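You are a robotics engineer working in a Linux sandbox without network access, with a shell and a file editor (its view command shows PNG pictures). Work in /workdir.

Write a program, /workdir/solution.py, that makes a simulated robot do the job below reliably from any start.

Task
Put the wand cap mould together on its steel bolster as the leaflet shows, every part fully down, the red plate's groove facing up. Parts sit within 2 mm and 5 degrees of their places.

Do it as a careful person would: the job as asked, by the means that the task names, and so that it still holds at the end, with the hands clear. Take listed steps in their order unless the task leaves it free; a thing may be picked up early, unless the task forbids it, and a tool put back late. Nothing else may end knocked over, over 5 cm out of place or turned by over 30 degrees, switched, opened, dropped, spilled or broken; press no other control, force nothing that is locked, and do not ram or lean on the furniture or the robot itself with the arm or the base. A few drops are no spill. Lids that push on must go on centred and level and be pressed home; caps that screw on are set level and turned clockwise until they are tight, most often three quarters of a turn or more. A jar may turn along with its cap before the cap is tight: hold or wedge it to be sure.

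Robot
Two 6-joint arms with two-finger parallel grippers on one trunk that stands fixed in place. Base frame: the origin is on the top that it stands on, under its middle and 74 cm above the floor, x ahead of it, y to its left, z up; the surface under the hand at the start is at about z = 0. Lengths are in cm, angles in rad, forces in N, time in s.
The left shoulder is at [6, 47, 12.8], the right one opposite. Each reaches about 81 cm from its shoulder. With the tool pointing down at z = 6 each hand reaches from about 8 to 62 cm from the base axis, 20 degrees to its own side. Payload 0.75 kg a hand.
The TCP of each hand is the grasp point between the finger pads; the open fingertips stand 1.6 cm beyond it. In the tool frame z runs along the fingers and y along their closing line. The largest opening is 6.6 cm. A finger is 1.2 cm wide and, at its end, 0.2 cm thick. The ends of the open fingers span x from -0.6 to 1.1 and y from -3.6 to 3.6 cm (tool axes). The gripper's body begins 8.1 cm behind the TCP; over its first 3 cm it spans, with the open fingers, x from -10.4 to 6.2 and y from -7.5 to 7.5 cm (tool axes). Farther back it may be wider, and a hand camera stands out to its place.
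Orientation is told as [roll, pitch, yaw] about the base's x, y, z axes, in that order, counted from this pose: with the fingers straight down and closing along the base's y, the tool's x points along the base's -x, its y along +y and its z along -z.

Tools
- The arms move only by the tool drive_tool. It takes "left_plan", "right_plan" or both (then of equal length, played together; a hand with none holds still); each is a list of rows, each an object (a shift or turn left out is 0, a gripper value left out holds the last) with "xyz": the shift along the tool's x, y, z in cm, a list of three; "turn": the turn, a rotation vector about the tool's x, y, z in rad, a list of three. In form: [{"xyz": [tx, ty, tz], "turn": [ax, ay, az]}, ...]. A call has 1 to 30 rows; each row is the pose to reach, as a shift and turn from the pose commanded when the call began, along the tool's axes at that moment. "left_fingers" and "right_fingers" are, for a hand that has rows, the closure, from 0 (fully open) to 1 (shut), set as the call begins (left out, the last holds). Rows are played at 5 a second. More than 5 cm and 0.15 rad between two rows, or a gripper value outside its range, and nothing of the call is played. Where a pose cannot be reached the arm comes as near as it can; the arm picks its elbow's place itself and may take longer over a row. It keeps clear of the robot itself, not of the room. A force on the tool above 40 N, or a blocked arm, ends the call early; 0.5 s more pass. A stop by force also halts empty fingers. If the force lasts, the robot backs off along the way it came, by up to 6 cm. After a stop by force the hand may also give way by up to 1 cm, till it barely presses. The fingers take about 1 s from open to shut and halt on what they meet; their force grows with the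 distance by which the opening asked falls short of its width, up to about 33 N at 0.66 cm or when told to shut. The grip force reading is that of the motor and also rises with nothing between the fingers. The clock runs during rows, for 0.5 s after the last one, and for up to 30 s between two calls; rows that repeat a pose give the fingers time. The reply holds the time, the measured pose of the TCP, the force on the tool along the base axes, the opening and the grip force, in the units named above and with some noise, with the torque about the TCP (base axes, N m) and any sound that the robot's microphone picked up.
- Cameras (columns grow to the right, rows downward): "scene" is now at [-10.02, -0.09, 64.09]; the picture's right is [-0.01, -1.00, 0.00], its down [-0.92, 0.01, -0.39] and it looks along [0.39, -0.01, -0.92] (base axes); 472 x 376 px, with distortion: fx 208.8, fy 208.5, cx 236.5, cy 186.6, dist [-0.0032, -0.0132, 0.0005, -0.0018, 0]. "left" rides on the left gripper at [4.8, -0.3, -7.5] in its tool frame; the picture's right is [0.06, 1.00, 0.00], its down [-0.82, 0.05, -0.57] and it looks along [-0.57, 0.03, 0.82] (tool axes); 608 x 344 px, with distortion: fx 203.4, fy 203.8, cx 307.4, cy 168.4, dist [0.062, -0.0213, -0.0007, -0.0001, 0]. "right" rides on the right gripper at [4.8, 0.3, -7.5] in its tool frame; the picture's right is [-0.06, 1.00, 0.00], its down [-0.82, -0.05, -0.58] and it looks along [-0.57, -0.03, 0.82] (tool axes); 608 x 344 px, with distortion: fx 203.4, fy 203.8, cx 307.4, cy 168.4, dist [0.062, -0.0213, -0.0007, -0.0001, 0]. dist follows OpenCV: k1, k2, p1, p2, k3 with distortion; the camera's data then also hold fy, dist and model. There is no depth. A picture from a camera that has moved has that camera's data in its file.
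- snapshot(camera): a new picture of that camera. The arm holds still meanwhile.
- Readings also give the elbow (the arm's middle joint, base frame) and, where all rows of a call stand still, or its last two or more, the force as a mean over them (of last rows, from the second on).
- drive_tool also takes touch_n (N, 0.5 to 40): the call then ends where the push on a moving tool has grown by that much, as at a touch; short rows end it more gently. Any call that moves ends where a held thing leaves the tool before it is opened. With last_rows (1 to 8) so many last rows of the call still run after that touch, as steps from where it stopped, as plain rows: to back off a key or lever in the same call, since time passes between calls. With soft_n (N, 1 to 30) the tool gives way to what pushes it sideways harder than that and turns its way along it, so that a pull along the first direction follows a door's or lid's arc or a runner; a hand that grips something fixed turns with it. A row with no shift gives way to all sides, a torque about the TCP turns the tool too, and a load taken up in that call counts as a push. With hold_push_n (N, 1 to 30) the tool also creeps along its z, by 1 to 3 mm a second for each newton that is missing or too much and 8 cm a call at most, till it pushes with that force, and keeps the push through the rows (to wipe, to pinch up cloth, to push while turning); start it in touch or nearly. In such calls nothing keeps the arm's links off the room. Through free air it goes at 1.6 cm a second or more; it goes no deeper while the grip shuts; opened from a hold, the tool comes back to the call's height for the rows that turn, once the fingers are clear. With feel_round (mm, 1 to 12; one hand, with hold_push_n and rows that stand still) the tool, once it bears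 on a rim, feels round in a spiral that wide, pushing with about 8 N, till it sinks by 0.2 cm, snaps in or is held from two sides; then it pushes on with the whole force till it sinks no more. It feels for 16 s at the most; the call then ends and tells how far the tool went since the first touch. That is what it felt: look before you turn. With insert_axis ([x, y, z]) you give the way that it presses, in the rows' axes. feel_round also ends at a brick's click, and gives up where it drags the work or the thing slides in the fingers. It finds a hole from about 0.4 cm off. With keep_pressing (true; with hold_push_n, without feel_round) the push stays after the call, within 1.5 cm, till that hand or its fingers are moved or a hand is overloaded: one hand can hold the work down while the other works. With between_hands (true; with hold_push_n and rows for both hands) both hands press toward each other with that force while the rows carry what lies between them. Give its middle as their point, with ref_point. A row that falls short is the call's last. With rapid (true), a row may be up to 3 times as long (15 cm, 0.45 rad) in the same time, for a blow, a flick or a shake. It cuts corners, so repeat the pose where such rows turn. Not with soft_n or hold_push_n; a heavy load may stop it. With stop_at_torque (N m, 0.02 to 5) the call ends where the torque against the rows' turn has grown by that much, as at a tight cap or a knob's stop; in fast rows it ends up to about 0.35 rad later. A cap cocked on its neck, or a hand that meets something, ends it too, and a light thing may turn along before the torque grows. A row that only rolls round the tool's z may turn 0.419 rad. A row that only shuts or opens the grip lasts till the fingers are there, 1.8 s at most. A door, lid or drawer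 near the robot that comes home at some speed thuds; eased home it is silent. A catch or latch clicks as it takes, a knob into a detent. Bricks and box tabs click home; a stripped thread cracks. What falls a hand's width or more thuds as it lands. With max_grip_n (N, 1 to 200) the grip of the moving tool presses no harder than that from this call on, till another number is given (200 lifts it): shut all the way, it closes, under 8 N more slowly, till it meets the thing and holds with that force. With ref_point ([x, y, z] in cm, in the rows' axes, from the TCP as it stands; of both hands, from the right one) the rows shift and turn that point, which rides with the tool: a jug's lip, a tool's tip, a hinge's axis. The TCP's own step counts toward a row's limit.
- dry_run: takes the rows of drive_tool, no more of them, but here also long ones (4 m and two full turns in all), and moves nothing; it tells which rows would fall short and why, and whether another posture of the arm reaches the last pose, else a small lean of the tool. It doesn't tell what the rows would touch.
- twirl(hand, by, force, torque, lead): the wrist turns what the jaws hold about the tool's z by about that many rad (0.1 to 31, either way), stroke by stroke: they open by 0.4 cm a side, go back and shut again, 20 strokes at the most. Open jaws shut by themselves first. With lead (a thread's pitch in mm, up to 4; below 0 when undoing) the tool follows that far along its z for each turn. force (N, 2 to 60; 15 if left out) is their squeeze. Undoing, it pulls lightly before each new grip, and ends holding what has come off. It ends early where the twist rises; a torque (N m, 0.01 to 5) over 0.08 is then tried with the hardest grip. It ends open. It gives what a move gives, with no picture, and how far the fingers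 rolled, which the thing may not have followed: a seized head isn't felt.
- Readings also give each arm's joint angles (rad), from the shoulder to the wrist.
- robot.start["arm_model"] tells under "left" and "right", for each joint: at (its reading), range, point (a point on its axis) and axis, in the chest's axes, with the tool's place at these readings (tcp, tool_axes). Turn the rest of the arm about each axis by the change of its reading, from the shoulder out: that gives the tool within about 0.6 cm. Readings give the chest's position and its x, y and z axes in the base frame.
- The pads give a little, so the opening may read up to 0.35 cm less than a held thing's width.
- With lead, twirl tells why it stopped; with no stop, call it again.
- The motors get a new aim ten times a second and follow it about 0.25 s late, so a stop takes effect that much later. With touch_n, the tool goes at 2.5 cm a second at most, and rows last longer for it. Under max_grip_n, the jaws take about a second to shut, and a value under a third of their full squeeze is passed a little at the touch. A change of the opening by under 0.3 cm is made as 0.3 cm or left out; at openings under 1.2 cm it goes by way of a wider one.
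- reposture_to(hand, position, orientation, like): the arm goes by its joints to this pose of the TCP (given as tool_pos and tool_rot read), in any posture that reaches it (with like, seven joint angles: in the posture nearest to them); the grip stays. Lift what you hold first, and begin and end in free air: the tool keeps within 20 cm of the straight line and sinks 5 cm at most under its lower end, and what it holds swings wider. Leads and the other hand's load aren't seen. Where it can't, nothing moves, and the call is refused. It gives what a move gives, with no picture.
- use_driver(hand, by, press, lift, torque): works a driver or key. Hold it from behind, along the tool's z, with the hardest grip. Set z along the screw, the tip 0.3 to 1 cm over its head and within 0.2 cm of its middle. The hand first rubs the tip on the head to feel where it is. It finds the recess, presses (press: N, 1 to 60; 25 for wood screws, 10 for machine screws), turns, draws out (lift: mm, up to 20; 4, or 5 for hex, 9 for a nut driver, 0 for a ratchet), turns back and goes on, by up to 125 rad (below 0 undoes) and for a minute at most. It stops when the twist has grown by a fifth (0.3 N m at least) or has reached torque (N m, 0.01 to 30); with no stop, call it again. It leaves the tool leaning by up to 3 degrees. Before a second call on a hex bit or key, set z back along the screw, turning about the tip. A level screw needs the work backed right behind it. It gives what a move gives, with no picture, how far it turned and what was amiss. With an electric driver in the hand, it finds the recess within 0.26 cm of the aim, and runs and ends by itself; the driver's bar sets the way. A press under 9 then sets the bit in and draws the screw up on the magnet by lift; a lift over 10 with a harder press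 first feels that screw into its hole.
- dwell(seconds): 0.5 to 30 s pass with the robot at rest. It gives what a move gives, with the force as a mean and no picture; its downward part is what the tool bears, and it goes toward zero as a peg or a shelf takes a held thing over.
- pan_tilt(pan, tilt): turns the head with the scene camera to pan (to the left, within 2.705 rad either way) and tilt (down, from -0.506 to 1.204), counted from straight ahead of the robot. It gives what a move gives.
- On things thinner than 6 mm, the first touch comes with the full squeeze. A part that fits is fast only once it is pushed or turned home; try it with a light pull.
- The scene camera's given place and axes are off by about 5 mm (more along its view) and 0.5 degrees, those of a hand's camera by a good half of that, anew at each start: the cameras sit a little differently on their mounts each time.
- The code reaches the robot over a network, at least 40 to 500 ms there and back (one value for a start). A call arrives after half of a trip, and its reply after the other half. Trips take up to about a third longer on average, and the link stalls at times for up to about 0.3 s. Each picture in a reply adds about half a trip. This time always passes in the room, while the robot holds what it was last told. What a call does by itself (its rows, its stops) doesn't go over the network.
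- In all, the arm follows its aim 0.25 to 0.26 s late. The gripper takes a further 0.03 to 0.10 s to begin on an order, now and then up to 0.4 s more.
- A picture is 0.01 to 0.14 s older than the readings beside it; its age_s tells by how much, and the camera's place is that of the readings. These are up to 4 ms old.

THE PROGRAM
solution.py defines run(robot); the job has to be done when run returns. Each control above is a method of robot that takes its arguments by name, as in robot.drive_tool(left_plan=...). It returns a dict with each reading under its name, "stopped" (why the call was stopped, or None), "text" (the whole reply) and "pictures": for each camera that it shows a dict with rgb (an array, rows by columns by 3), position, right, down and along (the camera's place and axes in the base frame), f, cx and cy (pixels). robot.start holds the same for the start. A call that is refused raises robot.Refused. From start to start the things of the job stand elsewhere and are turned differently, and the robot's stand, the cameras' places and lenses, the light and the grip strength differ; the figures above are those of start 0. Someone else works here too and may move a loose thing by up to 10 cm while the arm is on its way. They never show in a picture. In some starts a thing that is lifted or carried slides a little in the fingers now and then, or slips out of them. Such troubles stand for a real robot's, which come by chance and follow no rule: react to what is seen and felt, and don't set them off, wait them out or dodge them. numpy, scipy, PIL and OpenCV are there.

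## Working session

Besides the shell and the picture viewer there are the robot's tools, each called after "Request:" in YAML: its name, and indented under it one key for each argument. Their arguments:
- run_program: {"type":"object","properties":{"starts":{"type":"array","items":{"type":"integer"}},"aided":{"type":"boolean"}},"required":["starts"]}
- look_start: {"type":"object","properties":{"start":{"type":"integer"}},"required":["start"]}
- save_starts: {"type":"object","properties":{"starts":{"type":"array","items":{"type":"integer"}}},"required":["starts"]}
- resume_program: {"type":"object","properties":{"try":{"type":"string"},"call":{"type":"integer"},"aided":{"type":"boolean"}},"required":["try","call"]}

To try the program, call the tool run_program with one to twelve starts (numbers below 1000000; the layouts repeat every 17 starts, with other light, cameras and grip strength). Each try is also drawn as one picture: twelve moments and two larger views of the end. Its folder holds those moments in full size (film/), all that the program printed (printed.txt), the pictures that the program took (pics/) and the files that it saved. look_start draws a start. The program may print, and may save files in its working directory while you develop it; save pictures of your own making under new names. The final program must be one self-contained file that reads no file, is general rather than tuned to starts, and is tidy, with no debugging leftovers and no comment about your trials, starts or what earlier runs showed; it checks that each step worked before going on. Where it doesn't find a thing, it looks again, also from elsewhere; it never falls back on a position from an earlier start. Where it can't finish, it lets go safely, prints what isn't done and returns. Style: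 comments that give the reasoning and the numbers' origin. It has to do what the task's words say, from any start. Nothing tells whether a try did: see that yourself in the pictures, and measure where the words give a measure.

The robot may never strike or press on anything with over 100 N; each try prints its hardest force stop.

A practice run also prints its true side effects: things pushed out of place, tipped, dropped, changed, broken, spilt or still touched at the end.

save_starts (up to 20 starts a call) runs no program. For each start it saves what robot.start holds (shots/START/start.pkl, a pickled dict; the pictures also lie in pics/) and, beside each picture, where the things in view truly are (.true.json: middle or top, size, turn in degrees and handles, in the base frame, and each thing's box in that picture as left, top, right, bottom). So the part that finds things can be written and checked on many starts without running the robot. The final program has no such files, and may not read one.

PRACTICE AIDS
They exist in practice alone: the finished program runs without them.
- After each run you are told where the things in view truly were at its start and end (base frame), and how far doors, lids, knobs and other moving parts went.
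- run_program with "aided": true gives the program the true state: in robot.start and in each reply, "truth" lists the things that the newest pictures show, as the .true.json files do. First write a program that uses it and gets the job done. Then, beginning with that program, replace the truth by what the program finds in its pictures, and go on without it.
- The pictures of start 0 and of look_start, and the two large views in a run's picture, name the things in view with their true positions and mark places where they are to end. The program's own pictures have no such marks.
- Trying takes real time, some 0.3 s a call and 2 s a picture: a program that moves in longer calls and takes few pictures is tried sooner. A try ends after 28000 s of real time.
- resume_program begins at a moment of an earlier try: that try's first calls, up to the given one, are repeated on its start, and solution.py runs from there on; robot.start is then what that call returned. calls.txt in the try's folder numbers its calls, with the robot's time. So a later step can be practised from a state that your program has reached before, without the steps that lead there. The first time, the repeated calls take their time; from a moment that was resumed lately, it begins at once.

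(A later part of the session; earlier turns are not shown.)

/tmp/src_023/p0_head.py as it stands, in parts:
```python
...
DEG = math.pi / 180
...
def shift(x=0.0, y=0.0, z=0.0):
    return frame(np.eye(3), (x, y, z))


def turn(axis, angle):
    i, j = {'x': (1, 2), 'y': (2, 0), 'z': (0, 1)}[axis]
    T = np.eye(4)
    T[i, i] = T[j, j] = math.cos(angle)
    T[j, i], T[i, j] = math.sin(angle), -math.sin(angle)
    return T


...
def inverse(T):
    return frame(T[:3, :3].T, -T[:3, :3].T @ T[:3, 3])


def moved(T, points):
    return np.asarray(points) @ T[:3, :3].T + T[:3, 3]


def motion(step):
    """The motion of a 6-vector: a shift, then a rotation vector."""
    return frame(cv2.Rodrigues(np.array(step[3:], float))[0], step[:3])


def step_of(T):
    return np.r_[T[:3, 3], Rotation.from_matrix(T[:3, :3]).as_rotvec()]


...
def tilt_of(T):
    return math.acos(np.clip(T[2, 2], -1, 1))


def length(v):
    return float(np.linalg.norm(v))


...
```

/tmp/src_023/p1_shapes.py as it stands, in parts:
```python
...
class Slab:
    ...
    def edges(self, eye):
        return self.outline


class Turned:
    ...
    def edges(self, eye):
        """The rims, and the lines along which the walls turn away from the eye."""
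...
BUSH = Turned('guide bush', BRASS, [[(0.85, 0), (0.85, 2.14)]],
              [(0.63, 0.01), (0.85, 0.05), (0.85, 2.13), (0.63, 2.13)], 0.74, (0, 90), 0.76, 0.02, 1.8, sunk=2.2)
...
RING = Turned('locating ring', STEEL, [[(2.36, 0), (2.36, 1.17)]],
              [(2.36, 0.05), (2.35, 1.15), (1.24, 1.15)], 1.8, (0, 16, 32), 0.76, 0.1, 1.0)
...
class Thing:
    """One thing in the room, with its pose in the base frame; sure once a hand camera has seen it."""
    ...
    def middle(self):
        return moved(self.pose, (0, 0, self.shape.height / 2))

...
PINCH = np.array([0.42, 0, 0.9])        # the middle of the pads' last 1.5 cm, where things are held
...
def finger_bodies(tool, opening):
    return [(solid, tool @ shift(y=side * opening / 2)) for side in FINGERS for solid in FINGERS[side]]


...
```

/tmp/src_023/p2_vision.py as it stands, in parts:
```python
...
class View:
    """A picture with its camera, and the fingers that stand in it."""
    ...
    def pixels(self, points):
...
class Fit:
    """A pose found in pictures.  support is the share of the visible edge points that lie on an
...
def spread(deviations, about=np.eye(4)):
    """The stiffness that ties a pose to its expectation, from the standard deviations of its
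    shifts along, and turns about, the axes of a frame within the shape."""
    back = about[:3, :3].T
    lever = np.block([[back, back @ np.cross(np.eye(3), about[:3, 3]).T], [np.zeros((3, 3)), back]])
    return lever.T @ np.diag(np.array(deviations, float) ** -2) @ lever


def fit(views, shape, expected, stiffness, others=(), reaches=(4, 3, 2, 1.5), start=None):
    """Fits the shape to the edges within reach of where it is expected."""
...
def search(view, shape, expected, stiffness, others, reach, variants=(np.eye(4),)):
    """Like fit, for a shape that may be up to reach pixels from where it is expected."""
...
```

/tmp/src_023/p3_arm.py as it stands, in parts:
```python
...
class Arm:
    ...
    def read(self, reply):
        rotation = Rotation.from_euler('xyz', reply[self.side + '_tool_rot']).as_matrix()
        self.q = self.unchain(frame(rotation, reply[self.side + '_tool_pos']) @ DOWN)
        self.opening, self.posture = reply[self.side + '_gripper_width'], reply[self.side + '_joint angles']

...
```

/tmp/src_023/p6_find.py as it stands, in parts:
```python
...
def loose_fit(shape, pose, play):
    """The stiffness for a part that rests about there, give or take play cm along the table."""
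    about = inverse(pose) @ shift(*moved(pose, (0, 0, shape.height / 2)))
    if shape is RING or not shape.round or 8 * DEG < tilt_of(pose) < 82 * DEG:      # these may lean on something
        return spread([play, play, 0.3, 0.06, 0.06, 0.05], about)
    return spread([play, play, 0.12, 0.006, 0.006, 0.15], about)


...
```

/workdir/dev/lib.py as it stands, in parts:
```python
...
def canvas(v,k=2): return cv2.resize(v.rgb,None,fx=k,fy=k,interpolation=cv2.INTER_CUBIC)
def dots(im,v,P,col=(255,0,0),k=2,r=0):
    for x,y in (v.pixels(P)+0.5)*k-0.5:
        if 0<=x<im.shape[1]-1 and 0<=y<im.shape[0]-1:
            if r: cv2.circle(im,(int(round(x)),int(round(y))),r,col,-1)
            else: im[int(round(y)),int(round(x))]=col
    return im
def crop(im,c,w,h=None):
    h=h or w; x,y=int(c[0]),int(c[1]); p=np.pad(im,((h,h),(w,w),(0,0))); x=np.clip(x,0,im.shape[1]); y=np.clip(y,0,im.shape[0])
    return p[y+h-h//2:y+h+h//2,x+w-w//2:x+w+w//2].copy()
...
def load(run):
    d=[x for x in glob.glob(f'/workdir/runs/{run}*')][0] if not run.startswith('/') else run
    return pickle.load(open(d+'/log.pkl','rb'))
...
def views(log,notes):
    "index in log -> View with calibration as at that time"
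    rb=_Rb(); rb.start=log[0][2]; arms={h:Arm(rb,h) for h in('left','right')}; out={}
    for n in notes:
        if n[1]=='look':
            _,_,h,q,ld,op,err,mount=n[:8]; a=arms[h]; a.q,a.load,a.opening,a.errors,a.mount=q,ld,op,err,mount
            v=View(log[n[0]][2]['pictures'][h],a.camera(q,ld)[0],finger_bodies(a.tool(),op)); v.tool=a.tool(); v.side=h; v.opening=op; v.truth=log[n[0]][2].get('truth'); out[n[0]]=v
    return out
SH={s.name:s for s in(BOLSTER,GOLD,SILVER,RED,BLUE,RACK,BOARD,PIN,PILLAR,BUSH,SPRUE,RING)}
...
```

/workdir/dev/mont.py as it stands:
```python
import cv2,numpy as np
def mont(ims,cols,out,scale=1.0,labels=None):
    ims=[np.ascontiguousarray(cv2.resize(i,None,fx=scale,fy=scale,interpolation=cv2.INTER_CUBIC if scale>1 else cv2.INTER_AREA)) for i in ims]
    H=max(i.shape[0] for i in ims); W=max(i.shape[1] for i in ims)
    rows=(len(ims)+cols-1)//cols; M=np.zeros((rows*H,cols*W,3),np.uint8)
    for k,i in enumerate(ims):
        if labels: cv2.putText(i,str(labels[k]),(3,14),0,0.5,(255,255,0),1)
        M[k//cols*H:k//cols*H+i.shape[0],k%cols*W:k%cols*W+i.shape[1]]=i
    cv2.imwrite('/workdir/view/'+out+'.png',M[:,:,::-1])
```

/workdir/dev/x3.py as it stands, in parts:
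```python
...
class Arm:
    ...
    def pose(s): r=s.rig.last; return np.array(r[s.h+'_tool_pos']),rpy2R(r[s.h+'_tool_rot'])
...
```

```bash
cd /workdir && export OMP_NUM_THREADS=1; cat > dev/an65.py <<'EOF'
# dataset of all grip pictures of round parts
exec(open('/workdir/dev/lib.py').read())
out=[]
for r in sorted(glob.glob('/workdir/runs/01[6-9]*')+glob.glob('/workdir/runs/02*')):
    try: log,notes=load(r); V=views(log,notes)
    except Exception: continue
    after=False
    for j,n in enumerate(notes):
        if n[1]=='plan': after=False
        if n[1]=='lowered': after=True
        if n[1]=='fit' and n[2]=='grip' and SH[n[3]].round and tilt_of(n[4])<0.7:
            v=V[n[0]]; sh=SH[n[3]]; mid=Thing(sh,n[4]).middle()
            T=[t for t in v.truth or [] if t['name']==n[3] and length(np.array(t['centre'])-mid)<2]
            if not T: continue
            exp=n[4]
            for _ in range(8):
                pinch=inverse(inverse(v.tool)@exp)@shift(*PINCH); exp=n[4]@pinch@inverse(motion(n[6]))@inverse(pinch)
            bottom=j+1<len(notes) and notes[j+1][1]=='lowered'
            if bottom and sh is not RING and notes[j+1][3]<0.5 and T[0]['tilt']<4: continue
            out.append(dict(run=r[-11:],i=n[0],name=n[3],picture=v.picture,cam=v.pose,tool=v.tool,opening=v.opening,exp=exp,old=n[4],old_support=n[5],tilt=T[0]['tilt'],centre=T[0]['centre'],after=after,bottom=bottom))
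pickle.dump(out,open('/tmp/grips.pkl','wb'))
import collections; print(collections.Counter((o['name'],o['after'],o['bottom']) for o in out))
EOF
python dev/an65.py; cat /tmp/an62.out | tr '\n' ' '
```

```text
Counter({('core pin', False, False): 258, ('guide pillar', False, False): 133, ('guide bush', False, False): 116, ('guide bush', False, True): 94, ('locating ring', False, False): 65, ('sprue bush', False, False): 53, ('locating ring', False, True): 48, ('guide bush', True, False): 40, ('core pin', True, False): 18, ('guide pillar', True, False): 15, ('core pin', False, True): 13, ('sprue bush', True, False): 11, ('core pin', True, True): 9, ('sprue bush', False, True): 6, ('sprue bush', True, True): 6, ('guide pillar', False, True): 3, ('locating ring', True, False): 3, ('guide bush', True, True): 2, ('locating ring', True, True): 2})
023_start80 816 023_start74 1093 
```

```bash
cd /workdir && export OMP_NUM_THREADS=1; cat > dev/an66.py <<'EOF'
exec(open('/workdir/dev/lib.py').read())
D=pickle.load(open('/tmp/grips.pkl','rb')); out=[]
for o in D:
    sh=SH[o['name']]
    if sh is BUSH and (o['bottom'] or o['after'] and not o['tilt']>3): continue
    v=View(o['picture'],o['cam'],finger_bodies(o['tool'],o['opening'])); exp=o['exp']
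    pinch=inverse(inverse(v.tool if 0 else o['tool'])@exp)@shift(*PINCH)
    sw=lambda a,z=0: pinch@shift(z=z)@turn('y',a*DEG)@inverse(pinch)
    f0=search(v,sh,exp,spread([0.15,0.04,0.15,0.01,0.06 if sh is RING else 0.02,0.01],pinch),(),5)
    a=search(v,sh,exp,spread([0.5,0.04,0.5,0.01,0.25,0.01],pinch),(),12,[sw(x,z) for x in range(-24,25,6) for z in(-0.5,0,0.5)])
    F=[search(v,sh,exp@sw(x),spread([0.2,0.04,0.25,0.01,0.06,0.01],pinch),(),8) for x in range(-24,25,6)]
    def rec(f): return dict(tilt=tilt_of(f.pose)/DEG,s=f.support,n=f.count,step=step_of(inverse(exp@pinch)@f.pose@pinch))
    out.append(dict({k:o[k] for k in('run','i','name','tilt','after','bottom')},f0=rec(f0),a=rec(a),F=[rec(f) for f in F]))
pickle.dump(out,open('/tmp/grips2.pkl','wb'))
EOF
time python dev/an66.py; cat /tmp/an62.out | tr '\n' ' '
```

```text
023_start80 816 023_start74 1093 023_start79 1009 023_start73 931 
real	5m15.407s
user	3m24.253s
sys	0m3.732s
```

```bash
cd /workdir && export OMP_NUM_THREADS=1; cat > dev/an67.py <<'EOF'
import pickle,numpy as np,collections,sys
D=pickle.load(open('/tmp/grips2.pkl','rb'))
def cur(o):
    f=o['f0']
    if f['s']<0.7 or o['after']:
        a=o['a']; f=a if a['s']>max(0.6,f['s']+(-0.06 if o['after'] else 0.2)) else f
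    return f
def old(o):
    f=o['f0']
    return o['a'] if f['s']<0.7 and o['a']['s']>max(0.6,f['s']+0.2) else f
def multi(margin,mj,norm):
    def g(o):
        f0=o['f0']; N=max(f0['n'],1)
        sc={'hits':lambda f:f['s']*f['n']/N,'min':lambda f:f['s']*min(1,f['n']/N),'s':lambda f:f['s']}[norm]
        b=max(o['F'],key=sc); m=mj if o['after'] or o['bottom'] else margin
        return b if sc(b)>sc(f0)+m else f0
    return g
A={'old':old,'cur':cur}
for norm in('min','hits'):
    for m,mj in((0.2,0.2),(0.2,0.1),(0.15,0.05),(0.1,0.1),(0.1,0.0)): A[f'{norm}{m}/{mj}']=multi(m,mj,norm)
groups=collections.defaultdict(list)
for o in D: groups[o['name'][-6:],'j' if o['after'] or o['bottom'] else '-'].append(o)
print(' '*14,*['%14s'%(k[0]+k[1]+str(len(groups[k]))) for k in sorted(groups)])
for name,g in A.items():
    row=[]
    for k in sorted(groups):
        e=np.array([abs(g(o)['tilt']-o['tilt']) for o in groups[k]]); row.append('%4.1f %3d %3d  '%(e.mean(),(e>3).sum(),(e>6).sum()))
    print('%-14s'%name,*row)
if len(sys.argv)>1:
    g=A[sys.argv[1]]
    for o in D:
        f=g(o)
        if abs(f['tilt']-o['tilt'])>5: print(o['run'],o['i'],o['name'][-6:],'after'*o['after'],'bottom'*o['bottom'],'true',o['tilt'],'f0 %.0f(%.2f,%d)'%(o['f0']['tilt'],o['f0']['s'],o['f0']['n']),'|',' '.join('%.0f(%.2f,%d)'%(np.degrees(f['step'][4]),f['s'],f['n']) for f in o['F']))
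EOF
python dev/an67.py min0.2/0.1
```

```text
                   e bush-169      e bushj31      g ring-65      g ringj53     pillar-133      pillarj18     re pin-258      re pinj40
old             0.7   3   2    4.9  10   8    1.4   2   1    1.6   1   1    0.5   1   0    4.0   9   3    0.5   0   0    3.6  11   7  
cur             0.7   3   2    6.3  13  12    1.4   2   1    1.6   1   1    0.5   1   0    4.1   9   3    0.5   0   0    2.2   7   3  
min0.2/0.2      0.7   3   2    5.2  11   9    1.4   1   1    1.7   1   1    0.5   2   0    3.9   9   2    0.5   0   0    4.1  15   7  
min0.2/0.1      0.7   3   2    5.6  12  10    1.4   1   1    1.9   8   0    0.5   2   0    3.7   8   2    0.5   0   0    3.6  11   7  
min0.15/0.05    0.7   3   2    7.3  16  12    1.5   3   1    2.1  10   0    0.5   2   0    3.5   7   2    0.5   1   0    3.5  10   7  
min0.1/0.1      1.2  10   8    5.6  12  10    1.7   7   1    1.9   8   0    0.5   3   0    3.7   8   2    0.5   1   0    3.6  11   7  
min0.1/0.0      1.2  10   8    7.9  17  13    1.7   7   1    2.3  13   1    0.5   3   0    3.4   6   2    0.5   1   0    3.5  10   6  
hits0.2/0.2     1.1  12   7    4.6  10   7    1.4   1   1    1.7   1   1    0.5   2   0    3.9   9   2    0.5   1   0    2.6  10   3  
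hits0.2/0.1     1.1  12   7    5.3  13   9    1.4   1   1    1.9   8   0    0.5   2   0    3.7   8   2    0.5   1   0    1.8   6   3  
hits0.15/0.05   1.1  14   9    6.1  16  10    1.5   3   1    2.2  13   0    0.5   2   0    2.1   5   1    0.5   1   0    1.8   6   4  
hits0.1/0.1     1.6  21  15    5.3  13   9    1.7   8   1    1.9   8   0    0.6   3   0    3.7   8   2    0.5   2   1    1.8   6   3  
hits0.1/0.0     1.6  21  15    6.3  17  12    1.7   8   1    2.5  16   1    0.6   3   0    2.2   5   1    0.5   2   1    2.4   9   6  
017_start35 941 e bush   true 15 f0 1(0.69,62) | -21(0.65,71) -17(0.66,71) -10(0.72,64) -8(0.72,58) -1(0.75,57) 3(0.75,67) 14(0.72,74) 15(0.79,74) 19(0.72,74)
017_start35 954 e bush after  true 9 f0 0(0.79,61) | -19(0.76,73) -15(0.59,71) -13(0.69,70) -6(0.72,57) -1(0.78,60) 3(0.73,67) 13(0.85,71) 13(0.85,72) 21(0.63,72)
017_start35 991 e bush after  true 4 f0 0(0.61,61) | -21(0.50,69) -20(0.52,69) -13(0.92,65) -6(0.91,57) 0(0.61,61) 5(0.83,70) 14(0.55,72) 17(0.64,71) 25(0.57,72)
017_start35 1225 e bush after  true 16 f0 0(0.76,58) | -22(0.66,70) -18(0.80,71) -9(0.84,63) -8(0.78,59) 1(0.83,58) 4(0.66,65) 13(0.72,68) 14(0.76,69) 23(0.55,70)
017_start35 1237 e bush after  true 17 f0 1(0.65,60) | -19(0.59,70) -19(0.66,71) -13(0.73,66) -6(0.77,53) -1(0.74,54) 4(0.65,65) 6(0.76,66) 15(0.65,71) 20(0.67,75)
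017_start35 1253 e bush after  true 16 f0 1(0.83,59) | -23(0.72,73) -17(0.70,71) -8(0.81,63) -7(0.79,58) -1(0.79,56) 4(0.75,65) 7(0.70,67) 17(0.76,73) 21(0.68,74)
017_start35 1272 e bush after  true 8 f0 1(0.71,59) | -22(0.74,73) -16(0.59,69) -11(0.74,68) -7(0.68,63) -2(0.75,57) 3(0.73,64) 7(0.78,65) 17(0.76,73) 19(0.65,72)
017_start35 1419 e bush after  true 7 f0 1(0.90,68) | -22(0.66,70) -16(0.94,65) -12(0.91,56) -7(0.92,60) 1(0.87,70) 8(0.79,72) 9(0.79,72) 21(0.58,74) 22(0.60,74)
017_start39 227 pillar after  true 7 f0 1(0.58,97) | -26(0.41,73) -19(0.32,58) -13(0.55,60) -3(0.51,93) 1(0.59,97) 5(0.46,104) 11(0.29,102) 17(0.27,108) 24(0.16,111)
017_start39 263 pillar after  true 7 f0 1(0.42,94) | -19(0.24,62) -21(0.25,55) -14(0.25,69) -9(0.32,87) -1(0.45,94) 6(0.23,94) 11(0.23,96) 16(0.21,103) 21(0.12,107)
017_start39 309 pillar after  true 28 f0 0(0.24,47) | -22(0.20,44) -18(0.17,44) -9(0.18,42) -4(0.19,44) -1(0.25,47) 4(0.19,49) 11(0.15,47) 18(0.24,49) 29(0.17,90)
017_start41 663 e bush   true 6 f0 0(0.90,43) | -22(0.79,38) -21(0.76,38) -8(0.79,48) -0(0.88,42) 0(0.93,43) 1(0.90,43) 11(0.67,52) 21(0.47,62) 23(0.59,64)
017_start41 705 g ring   true 10 f0 1(0.81,79) | -18(0.60,95) -13(0.60,87) -4(0.73,78) -1(0.79,78) 1(0.79,79) 3(0.79,79) 14(0.63,85) 15(0.62,91) 18(0.67,93)
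018_start35 531 e bush   true 1 f0 0(0.57,56) | -24(0.49,76) -14(0.73,72) -6(0.67,70) -5(0.70,71) -0(0.63,57) 7(0.67,64) 8(0.78,67) 15(0.64,69) 22(0.48,70)
020_start42 756 g ring  bottom true 1 f0 1(0.49,111) | -29(0.41,94) -7(0.59,109) -6(0.63,109) -4(0.52,107) -1(0.51,111) 3(0.53,112) 8(0.47,109) 12(0.48,110) 21(0.34,112)
021_start51 824 g ring  bottom true 0 f0 2(0.48,103) | -20(0.39,89) -18(0.37,89) -6(0.68,102) -3(0.55,102) 3(0.58,103) 5(0.60,105) 9(0.52,104) 10(0.52,104) 26(0.31,109)
022_start53 803 g ring  bottom true 0 f0 2(0.54,106) | -21(0.40,89) -16(0.39,89) -6(0.67,102) -2(0.52,103) 3(0.54,106) 4(0.55,106) 10(0.51,105) 11(0.48,105) 18(0.38,108)
022_start65 853 e bush after bottom true 3 f0 2(0.72,44) | -22(0.88,42) -19(0.76,38) -12(0.68,31) -6(0.73,40) -0(0.72,44) 1(0.73,45) 2(0.72,45) 13(0.56,47) 22(0.54,57)
022_start66 286 re pin  bottom true 7 f0 2(0.57,98) | -21(0.53,81) -17(0.76,62) -12(0.78,64) -8(0.79,80) 1(0.57,97) 6(0.47,105) 13(0.26,112) 16(0.30,101) 20(0.27,105)
022_start66 369 re pin after  true 7 f0 1(0.70,62) | -24(0.29,99) -19(0.34,97) -11(0.40,87) -7(0.77,86) 1(0.74,61) 2(0.52,60) 10(0.48,85) 17(0.26,101) 28(0.21,112)
022_start66 381 re pin after bottom true 9 f0 2(0.67,61) | -25(0.36,97) -17(0.51,93) -11(0.69,88) -6(0.58,86) 1(0.69,61) 2(0.47,61) 13(0.48,103) 18(0.37,106) 23(0.30,117)
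022_start66 385 re pin after  true 10 f0 1(0.72,61) | -23(0.27,97) -15(0.50,92) -10(0.71,88) -6(0.77,87) 1(0.75,62) 2(0.76,61) 7(0.53,83) 15(0.32,85) 22(0.27,93)
022_start66 400 re pin after  true 15 f0 1(0.77,62) | -24(0.34,92) -16(0.73,88) -16(0.71,88) -3(0.38,79) 1(0.75,62) 6(0.50,80) 9(0.53,87) 12(0.49,86) 22(0.31,103)
022_start66 417 re pin after  true 20 f0 1(0.73,61) | -25(0.50,96) -20(0.73,90) -13(0.66,88) -3(0.45,80) 1(0.78,61) 6(0.48,83) 12(0.37,106) 14(0.43,97) 23(0.36,105)
022_start66 429 re pin after bottom true 22 f0 2(0.79,62) | -24(0.66,91) -19(0.65,86) -13(0.65,85) -3(0.51,81) 1(0.78,63) 5(0.45,76) 14(0.43,109) 16(0.36,112) 24(0.28,121)
022_start66 435 re pin after  true 24 f0 1(0.75,63) | -23(0.67,91) -19(0.68,88) -16(0.61,86) -4(0.44,81) 1(0.73,63) 4(0.54,73) 14(0.33,111) 17(0.27,112) 26(0.24,123)
023_start74 745 e bush after bottom true 25 f0 2(0.78,41) | -26(0.45,46) -17(0.64,46) -12(0.52,48) -2(0.71,41) -0(0.73,41) 6(0.74,31) 13(0.64,40) 23(0.67,46) 30(0.69,48)
023_start74 749 e bush after  true 24 f0 0(0.78,41) | -22(0.60,46) -13(0.69,47) -4(0.68,44) -1(0.83,42) -0(0.80,41) 6(0.77,31) 12(0.70,38) 14(0.62,40) 30(0.77,47)
023_start74 760 e bush after bottom true 23 f0 0(0.81,38) | -17(0.51,49) -12(0.36,46) -8(0.63,45) -2(0.79,44) -1(0.87,38) 6(0.78,28) 12(0.79,38) 19(0.77,44) 20(0.80,45)
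```

```bash
cd /workdir && export OMP_NUM_THREADS=1; python - <<'EOF'
import re
s=open('dev/an67.py').read()
s=s.replace("groups[o['name'][-6:],","groups[o['name'][:7],").replace("o['name'][-6:],'after'","o['name'][:7],'after'")
s=s.replace("groups=collections","""def ahits(m,mj,thr):
    def g(o):
        f=o['f0']; a=o['a']; j=o['after'] or o['bottom']
        return a if (f['s']<thr or j) and a['s']*a['n']>(f['s']+(mj if j else m))*f['n'] else f
    return g
def mh(m,mj,thr):
    def g(o):
        f=o['f0']; a=max(o['F'],key=lambda f:f['s']*f['n']); j=o['after'] or o['bottom']
        return a if (f['s']<thr or j) and a['s']*a['n']>(f['s']+(mj if j else m))*f['n'] else f
    return g
A={'f0':lambda o:o['f0'],'old':old,'cur':cur}
for m,mj in((0.2,0.2),(0.2,0.1),(0.2,0.05),(0.2,0),(0.1,-0.05)): A[f'a{m}/{mj}']=ahits(m,mj,0.7); A[f'm{m}/{mj}']=mh(m,mj,0.7)
groups=collections""")
open('dev/an67.py','w').write(s)
EOF
python dev/an67.py m0.2/0.05 | grep -v "^017_start35"; python - <<'EOF'
import pickle,numpy as np
for o in pickle.load(open('/tmp/grips2.pkl','rb')):
    if o['run']=='023_start74' and 'ring' in o['name'] or o['run']=='023_start74' and o['i'] in(728,732): print(o['i'],'true',o['tilt'],'f0 %.0f(%.2f,%d)'%(o['f0']['tilt'],o['f0']['s'],o['f0']['n']),'a %.0f(%.2f,%d)'%(o['a']['tilt'],o['a']['s'],o['a']['n']),'|',' '.join('%.0f(%.2f,%d)'%(f['tilt'],f['s'],f['n']) for f in o['F']))
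EOF
```

```text
                  core pi-258     core pij40    guide b-116      guide bj8    guide p-133     guide pj18     locatin-65     locatinj53     sprue b-53     sprue bj23
f0              0.5   0   0    4.2  16   8    0.7   1   1    9.4   8   5    0.5   1   0    4.3  10   3    1.4   2   1    1.9   2   2    0.8   1   0    3.4   3   3  
old             0.5   0   0    3.6  11   7    0.7   2   2    9.0   7   5    0.5   1   0    4.0   9   3    1.4   2   1    1.6   1   1    0.8   1   0    3.4   3   3  
cur             0.5   0   0    2.2   7   3    0.7   2   2    5.9   5   5    0.5   1   0    4.1   9   3    1.4   2   1    1.6   1   1    0.8   1   0    6.5   8   7  
a0.2/0.2        0.5   0   0    2.4  10   2    0.7   2   2    9.0   7   5    0.5   1   0    4.7  11   4    1.4   2   1    1.6   1   1    0.8   1   0    3.4   3   3  
m0.2/0.2        0.5   1   0    2.6  10   3    0.7   3   2    8.0   7   4    0.5   2   0    3.9   9   2    1.4   1   1    1.7   1   1    0.8   1   0    3.4   3   3  
a0.2/0.1        0.5   0   0    2.3   7   3    0.7   2   2    7.9   7   5    0.5   1   0    4.4  10   4    1.4   2   1    1.4   1   0    0.8   1   0    4.7   5   5  
m0.2/0.1        0.5   1   0    1.8   6   3    0.7   3   2    5.6   6   3    0.5   2   0    3.7   8   2    1.4   1   1    1.9   8   0    0.8   1   0    5.2   7   6  
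a0.2/0.05       0.5   0   0    2.2   6   3    0.7   2   2    7.5   6   5    0.5   1   0    4.4  10   4    1.4   2   1    1.3   1   0    0.8   1   0    3.9   5   4  
m0.2/0.05       0.5   1   0    1.8   6   4    0.7   3   2    5.6   6   3    0.5   2   0    2.1   5   1    1.4   1   1    2.2  13   0    0.8   1   0    6.2  10   7  
a0.2/0          0.5   0   0    2.0   4   3    0.7   2   2    7.5   6   5    0.5   1   0    3.2   9   4    1.4   2   1    1.3   1   0    0.8   1   0    5.0   7   6  
m0.2/0          0.5   1   0    2.4   9   6    0.7   3   2    6.5   6   4    0.5   2   0    2.2   5   1    1.4   1   1    2.5  16   1    0.8   1   0    6.2  11   8  
a0.1/-0.05      0.5   0   0    2.0   5   3    0.8   4   3    6.5   6   5    0.5   1   0    3.3   9   4    1.4   1   1    1.3   1   0    0.8   1   0    5.9   8   7  
m0.1/-0.05      0.5   2   1    2.4   9   6    0.9   4   3    6.9   6   5    0.5   3   0    2.2   5   1    1.7   8   1    2.6  16   1    0.8   1   0    6.2  11   8  
017_start39 227 guide p after  true 7 f0 1(0.58,97) | -26(0.41,73) -19(0.32,58) -13(0.55,60) -3(0.51,93) 1(0.59,97) 5(0.46,104) 11(0.29,102) 17(0.27,108) 24(0.16,111)
017_start39 263 guide p after  true 7 f0 1(0.42,94) | -19(0.24,62) -21(0.25,55) -14(0.25,69) -9(0.32,87) -1(0.45,94) 6(0.23,94) 11(0.23,96) 16(0.21,103) 21(0.12,107)
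017_start41 663 sprue b   true 6 f0 0(0.90,43) | -22(0.79,38) -21(0.76,38) -8(0.79,48) -0(0.88,42) 0(0.93,43) 1(0.90,43) 11(0.67,52) 21(0.47,62) 23(0.59,64)
017_start41 705 locatin   true 10 f0 1(0.81,79) | -18(0.60,95) -13(0.60,87) -4(0.73,78) -1(0.79,78) 1(0.79,79) 3(0.79,79) 14(0.63,85) 15(0.62,91) 18(0.67,93)
018_start34 696 sprue b  bottom true 2 f0 2(0.79,38) | -16(0.82,44) -15(0.73,41) -14(0.77,40) -6(0.74,31) -0(0.79,38) 1(0.85,40) 3(0.76,45) 14(0.55,47) 16(0.60,47)
018_start34 700 sprue b after  true 0 f0 0(0.79,38) | -15(0.85,41) -15(0.85,40) -14(0.85,39) -6(0.87,30) -0(0.82,40) 1(0.80,40) 6(0.77,43) 13(0.61,45) 18(0.50,47)
018_start35 531 guide b   true 1 f0 0(0.57,56) | -24(0.49,76) -14(0.73,72) -6(0.67,70) -5(0.70,71) -0(0.63,57) 7(0.67,64) 8(0.78,67) 15(0.64,69) 22(0.48,70)
020_start42 707 sprue b after  true 1 f0 1(0.80,46) | -24(0.76,41) -17(0.68,31) -12(0.73,31) -7(0.81,43) -1(0.80,46) -1(0.82,46) 7(0.88,47) 8(0.81,47) 21(0.61,49)
020_start42 756 locatin  bottom true 1 f0 1(0.49,111) | -29(0.41,94) -7(0.59,109) -6(0.63,109) -4(0.52,107) -1(0.51,111) 3(0.53,112) 8(0.47,109) 12(0.48,110) 21(0.34,112)
021_start51 765 sprue b after  true 0 f0 0(0.79,38) | -16(0.85,40) -14(0.75,40) -13(0.77,39) -6(0.86,28) -0(0.78,37) 1(0.85,40) 3(0.67,43) 14(0.64,47) 21(0.36,48)
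021_start51 824 locatin  bottom true 0 f0 2(0.48,103) | -20(0.39,89) -18(0.37,89) -6(0.68,102) -3(0.55,102) 3(0.58,103) 5(0.60,105) 9(0.52,104) 10(0.52,104) 26(0.31,109)
021_start59 463 guide b   true 0 f0 0(0.69,55) | -22(0.49,74) -15(0.64,70) -8(0.74,69) -6(0.73,71) 0(0.60,55) 8(0.64,64) 9(0.73,67) 16(0.56,70) 24(0.49,73)
022_start53 803 locatin  bottom true 0 f0 2(0.54,106) | -21(0.40,89) -16(0.39,89) -6(0.67,102) -2(0.52,103) 3(0.54,106) 4(0.55,106) 10(0.51,105) 11(0.48,105) 18(0.38,108)
022_start65 541 guide b   true 1 f0 0(0.70,56) | -24(0.51,76) -15(0.53,71) -7(0.80,69) -6(0.76,70) -0(0.66,56) 7(0.69,65) 7(0.68,69) 15(0.54,70) 24(0.45,73)
022_start65 803 sprue b  bottom true 2 f0 1(0.73,45) | -22(0.88,42) -18(0.74,31) -11(0.71,31) -7(0.75,40) -1(0.68,44) 0(0.68,45) 10(0.62,48) 12(0.55,46) 24(0.32,60)
022_start65 836 sprue b after bottom true 2 f0 2(0.74,45) | -22(0.88,42) -19(0.68,38) -12(0.65,31) -6(0.70,40) 0(0.67,44) 1(0.76,45) 2(0.76,45) 12(0.52,47) 22(0.55,55)
022_start65 853 sprue b after bottom true 3 f0 2(0.72,44) | -22(0.88,42) -19(0.76,38) -12(0.68,31) -6(0.73,40) -0(0.72,44) 1(0.73,45) 2(0.72,45) 13(0.56,47) 22(0.54,57)
022_start66 241 core pi  bottom true 6 f0 0(0.52,73) | -22(0.59,94) -17(0.62,93) -11(0.83,61) -7(0.73,57) -3(0.65,65) 7(0.44,95) 14(0.33,101) 18(0.34,107) 25(0.30,114)
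022_start66 305 core pi after bottom true 0 f0 2(0.61,81) | -22(0.52,95) -17(0.60,90) -10(0.87,63) -9(0.85,62) 0(0.60,81) 6(0.48,100) 15(0.36,106) 17(0.24,107) 24(0.23,111)
022_start66 396 core pi after bottom true 0 f0 2(0.64,62) | -25(0.46,97) -19(0.58,93) -15(0.68,87) 1(0.41,62) 4(0.60,68) 10(0.52,95) 10(0.36,102) 15(0.39,93) 24(0.43,102)
022_start66 413 core pi after bottom true 0 f0 2(0.76,63) | -26(0.51,95) -20(0.65,91) -12(0.66,89) -3(0.52,79) 1(0.75,63) 9(0.62,91) 12(0.32,103) 18(0.33,111) 22(0.27,108)
023_start74 745 sprue b after bottom true 25 f0 2(0.78,41) | -26(0.45,46) -17(0.64,46) -12(0.52,48) -2(0.71,41) -0(0.73,41) 6(0.74,31) 13(0.64,40) 23(0.67,46) 30(0.69,48)
023_start74 749 sprue b after  true 24 f0 0(0.78,41) | -22(0.60,46) -13(0.69,47) -4(0.68,44) -1(0.83,42) -0(0.80,41) 6(0.77,31) 12(0.70,38) 14(0.62,40) 30(0.77,47)
728 true 2 f0 2(0.57,44) a 21(0.68,40) | 21(0.68,40) 16(0.67,30) 9(0.61,38) 7(0.57,40) 2(0.57,44) 4(0.67,44) 9(0.57,45) 20(0.36,49) 25(0.35,60)
732 true 1 f0 1(0.80,46) a 23(0.75,40) | 24(0.74,42) 18(0.71,31) 13(0.72,31) 7(0.78,46) 1(0.84,46) 0(0.79,47) 8(0.71,46) 14(0.65,45) 20(0.69,50)
901 true 9 f0 4(0.31,109) a 7(0.48,107) | 21(0.27,103) 18(0.28,104) 12(0.36,107) 7(0.35,107) 5(0.35,107) 8(0.36,114) 7(0.50,106) 10(0.56,107) 13(0.54,107)
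917 true 18 f0 2(0.47,109) a 18(0.70,106) | 26(0.25,93) 18(0.30,102) 13(0.37,104) 5(0.34,107) 2(0.47,109) 3(0.47,109) 10(0.47,109) 18(0.68,105) 19(0.69,106)
921 true 19 f0 0(0.39,108) a 20(0.56,105) | 25(0.18,93) 18(0.30,102) 14(0.26,104) 5(0.37,105) 0(0.37,107) 3(0.33,108) 11(0.33,109) 17(0.42,106) 20(0.53,105)
```

```bash
cd /workdir && export OMP_NUM_THREADS=1; cat > dev/an68.py <<'EOF'
exec(open('/workdir/dev/lib.py').read())
D=[o for o in pickle.load(open('/tmp/sr.pkl','rb')) if o['kind']=='pre' and o['name']==RING.name and o['truth'] and o['pose'][2,3]<5]
E={}
for o in D:
    v=o['view']; pose=o['pose']@inverse(motion(o['step'])); true=o['truth']['tilt']
    if true==0 and tilt_of(o['pose'])<2.5*DEG and o['support']>0.7 and hash(o['i'])%3: continue
    mid=shift(z=RING.height/2)
    def tip(a,b): return mid@motion(np.r_[0,0,0,a*DEG,b*DEG,0])@inverse(mid)
    st=loose_fit(RING,pose,0.6)
    def polish(first,pose=pose,st=st): return max([first]+[fit([v],RING,pose,st,(),start=shift(x,y)@first.pose) for x,y in((0.5,0),(0,0.5),(-0.5,0),(0,-0.5))],key=lambda f:f.support)
    wide=polish(search(v,RING,pose,st,(),14,[tip(a,b) for a in range(-24,25,8) for b in range(-24,25,8) if math.hypot(a,b)<26]))
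    T=[(0,0)]+[(12*math.cos(a),12*math.sin(a)) for a in np.arange(6)*math.pi/3]
    lev=shift(*Thing(RING,pose).middle())@inverse(mid)
    ms=[]
    for P in [pose]+[lev@tip(a,b) for a,b in T]:
        s=loose_fit(RING,P,0.6); ms.append(search(v,RING,P,s,(),14))
    m=max(ms,key=lambda f:f.support*f.count); m2=max(ms,key=lambda f:f.support)
    m3=max([m2,Fit(o['pose'],o['support']+0.05)],key=lambda f:f.support)
    R={'old':(o['pose'],o['support']),'wide':(wide.pose,wide.support),'hits':(m.pose,m.support),'sup':(m2.pose,m2.support),'both':(m3.pose,m3.support)}
    for k,(P,s) in R.items(): E.setdefault(k,[]).append((tilt_of(P)/DEG-true,s))
    if max(abs(tilt_of(P)/DEG-true) for P,s in R.values())>4.5 or max(s for P,s in R.values())>o['support']+0.1: print(o['run'],o['i'],'true',true,' '.join('%s %.0f/%.0f(%.2f)'%(k,tilt_of(P)/DEG,math.atan2(P[1,2],P[0,2])/DEG,s) for k,(P,s) in R.items()))
for k,v in E.items(): v=np.array(v); print(k,len(v),'mean %.2f'%np.abs(v[:,0]).mean(),(np.abs(v[:,0])>4).sum(),(np.abs(v[:,0])>7).sum(),'support %.3f'%v[:,1].mean())
EOF
python dev/an68.py;  cat /tmp/an62.out | tr '\n' ' '
```

```text
018_start34 806 true 0 old 15/11(0.47) wide 15/14(0.48) hits 13/86(0.56) sup 13/86(0.56) both 13/86(0.56)
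018_start34 809 true 0 old 5/13(0.68) wide 5/13(0.68) hits 5/13(0.68) sup 5/13(0.68) both 5/13(0.73)
018_start44 679 true 0 old 1/41(0.17) wide 5/144(0.21) hits 11/149(0.24) sup 11/149(0.24) both 11/149(0.24)
021_start51 787 true 0 old 20/-157(0.45) wide 20/-156(0.46) hits 6/-143(0.66) sup 6/-143(0.66) both 6/-143(0.66)
021_start51 790 true 0 old 7/-149(0.68) wide 6/-144(0.69) hits 7/-55(0.84) sup 6/29(0.89) both 6/29(0.89)
021_start60 652 true 0 old 6/-50(0.11) wide 10/-71(0.12) hits 13/148(0.14) sup 13/148(0.14) both 6/-50(0.16)
021_start60 689 true 0 old 3/-29(0.88) wide 3/-30(0.88) hits 3/-33(0.88) sup 5/-4(0.88) both 3/-29(0.93)
022_start66 1360 true 0 old 0/66(0.69) wide 4/165(0.64) hits 1/-130(0.62) sup 7/153(0.63) both 0/66(0.74)
023_start72 768 true 0 old 3/-99(0.62) wide 3/-99(0.62) hits 5/46(0.64) sup 10/-147(0.73) both 10/-147(0.73)
023_start74 889 true 12 old 20/175(0.50) wide 20/175(0.50) hits 14/-178(0.52) sup 14/-178(0.52) both 20/175(0.55)
023_start80 783 true 0 old 3/52(0.88) wide 3/56(0.86) hits 5/44(0.87) sup 5/44(0.87) both 3/52(0.93)
old 90 mean 2.21 6 3 support 0.660
wide 90 mean 2.36 8 4 support 0.645
hits 90 mean 2.32 9 3 support 0.656
sup 90 mean 2.48 11 4 support 0.658
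both 90 mean 2.20 8 4 support 0.715
023_start80 816 023_start74 1093 023_start79 1009 023_start73 931 023_start75 1067 023_start72 1068 
```

```bash
cd /workdir && export OMP_NUM_THREADS=1; cat > dev/an69.py <<'EOF'
exec(open('/workdir/dev/lib.py').read())
D=[o for o in pickle.load(open('/tmp/sr.pkl','rb')) if o['kind']=='pre' and o['name']==RING.name and (o['run'],o['i']) in(('023_start74',878),('023_start74',881),('023_start74',889),('018_start34',806),('021_start51',787),('023_start72',768))]
rng=np.random.default_rng(0); ims=[]; lab=[]
for o in D:
    v=o['view']; mid=shift(z=RING.height/2); c=Thing(RING,o['pose']).middle(); F=[]
    for _ in range(150):
        P=shift(*c+rng.normal(0,0.35,3))@motion(np.r_[0,0,0,rng.normal(0,0.2,2),0])@inverse(mid)
        F.append(fit([v],RING,P,spread([1,1,1,.3,.3,.05],mid),(),(6,4,3,2,1.5)))
    f=max(F,key=lambda f:f.support)
    print(o['run'],o['i'],'true',o['truth']['centre'],o['truth']['tilt'],'old',c.round(2),'%.0f/%.0f %.2f'%(tilt_of(o['pose'])/DEG,math.atan2(o['pose'][1,2],o['pose'][0,2])/DEG,o['support']),'best',Thing(RING,f.pose).middle().round(2),'%.0f/%.0f %.2f'%(tilt_of(f.pose)/DEG,math.atan2(f.pose[1,2],f.pose[0,2])/DEG,f.support),'cam',v.pose[:3,3].round(1))
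    im=canvas(v,4)
    for P,col in((o['pose'],(255,0,0)),(f.pose,(255,255,0))): dots(im,v,moved(P,v.edges(RING,P,[])[:,:3]),col,4,1)
    ims.append(crop(im,v.pixels(c)*4,520)); lab.append(o['run']+str(o['i']))
mont(ims,3,'a',1,lab)
EOF
python dev/an69.py
```

```text
018_start34 806 true [40.6, -43.8, 0.6] 0 old [ 39.96 -44.13   1.66] 15/11 0.47 best [ 40.29 -43.83   0.36] 6/-114 0.81 cam [ 37.  -45.   15.5]
021_start51 787 true [37.7, -45.0, 0.6] 0 old [ 37.71 -45.     0.74] 20/-157 0.45 best [ 37.51 -45.07   0.24] 6/108 0.80 cam [ 39.5 -44.7  15.6]
023_start72 768 true [21.5, -48.1, 0.6] 0 old [ 22.25 -48.12   0.37] 3/-99 0.62 best [ 22.29 -48.07   0.22] 5/-160 0.74 cam [ 20.3 -49.4  10.6]
023_start74 878 true [45.9, -31.4, 1.0] 12 old [ 45.39 -31.93   0.77] 12/174 0.62 best [ 45.39 -31.93   0.77] 12/175 0.66 cam [ 37.9 -30.2  12.1]
023_start74 881 true [45.9, -31.4, 1.0] 12 old [ 45.44 -31.95   0.78] 13/176 0.62 best [ 45.46 -31.96   0.76] 13/176 0.65 cam [ 37.  -30.9  11.5]
023_start74 889 true [45.9, -31.4, 1.0] 12 old [ 45.21 -31.93   0.77] 20/175 0.50 best [ 45.71 -32.03   0.63] 9/165 0.60 cam [ 36.9 -30.9   6.9]
```

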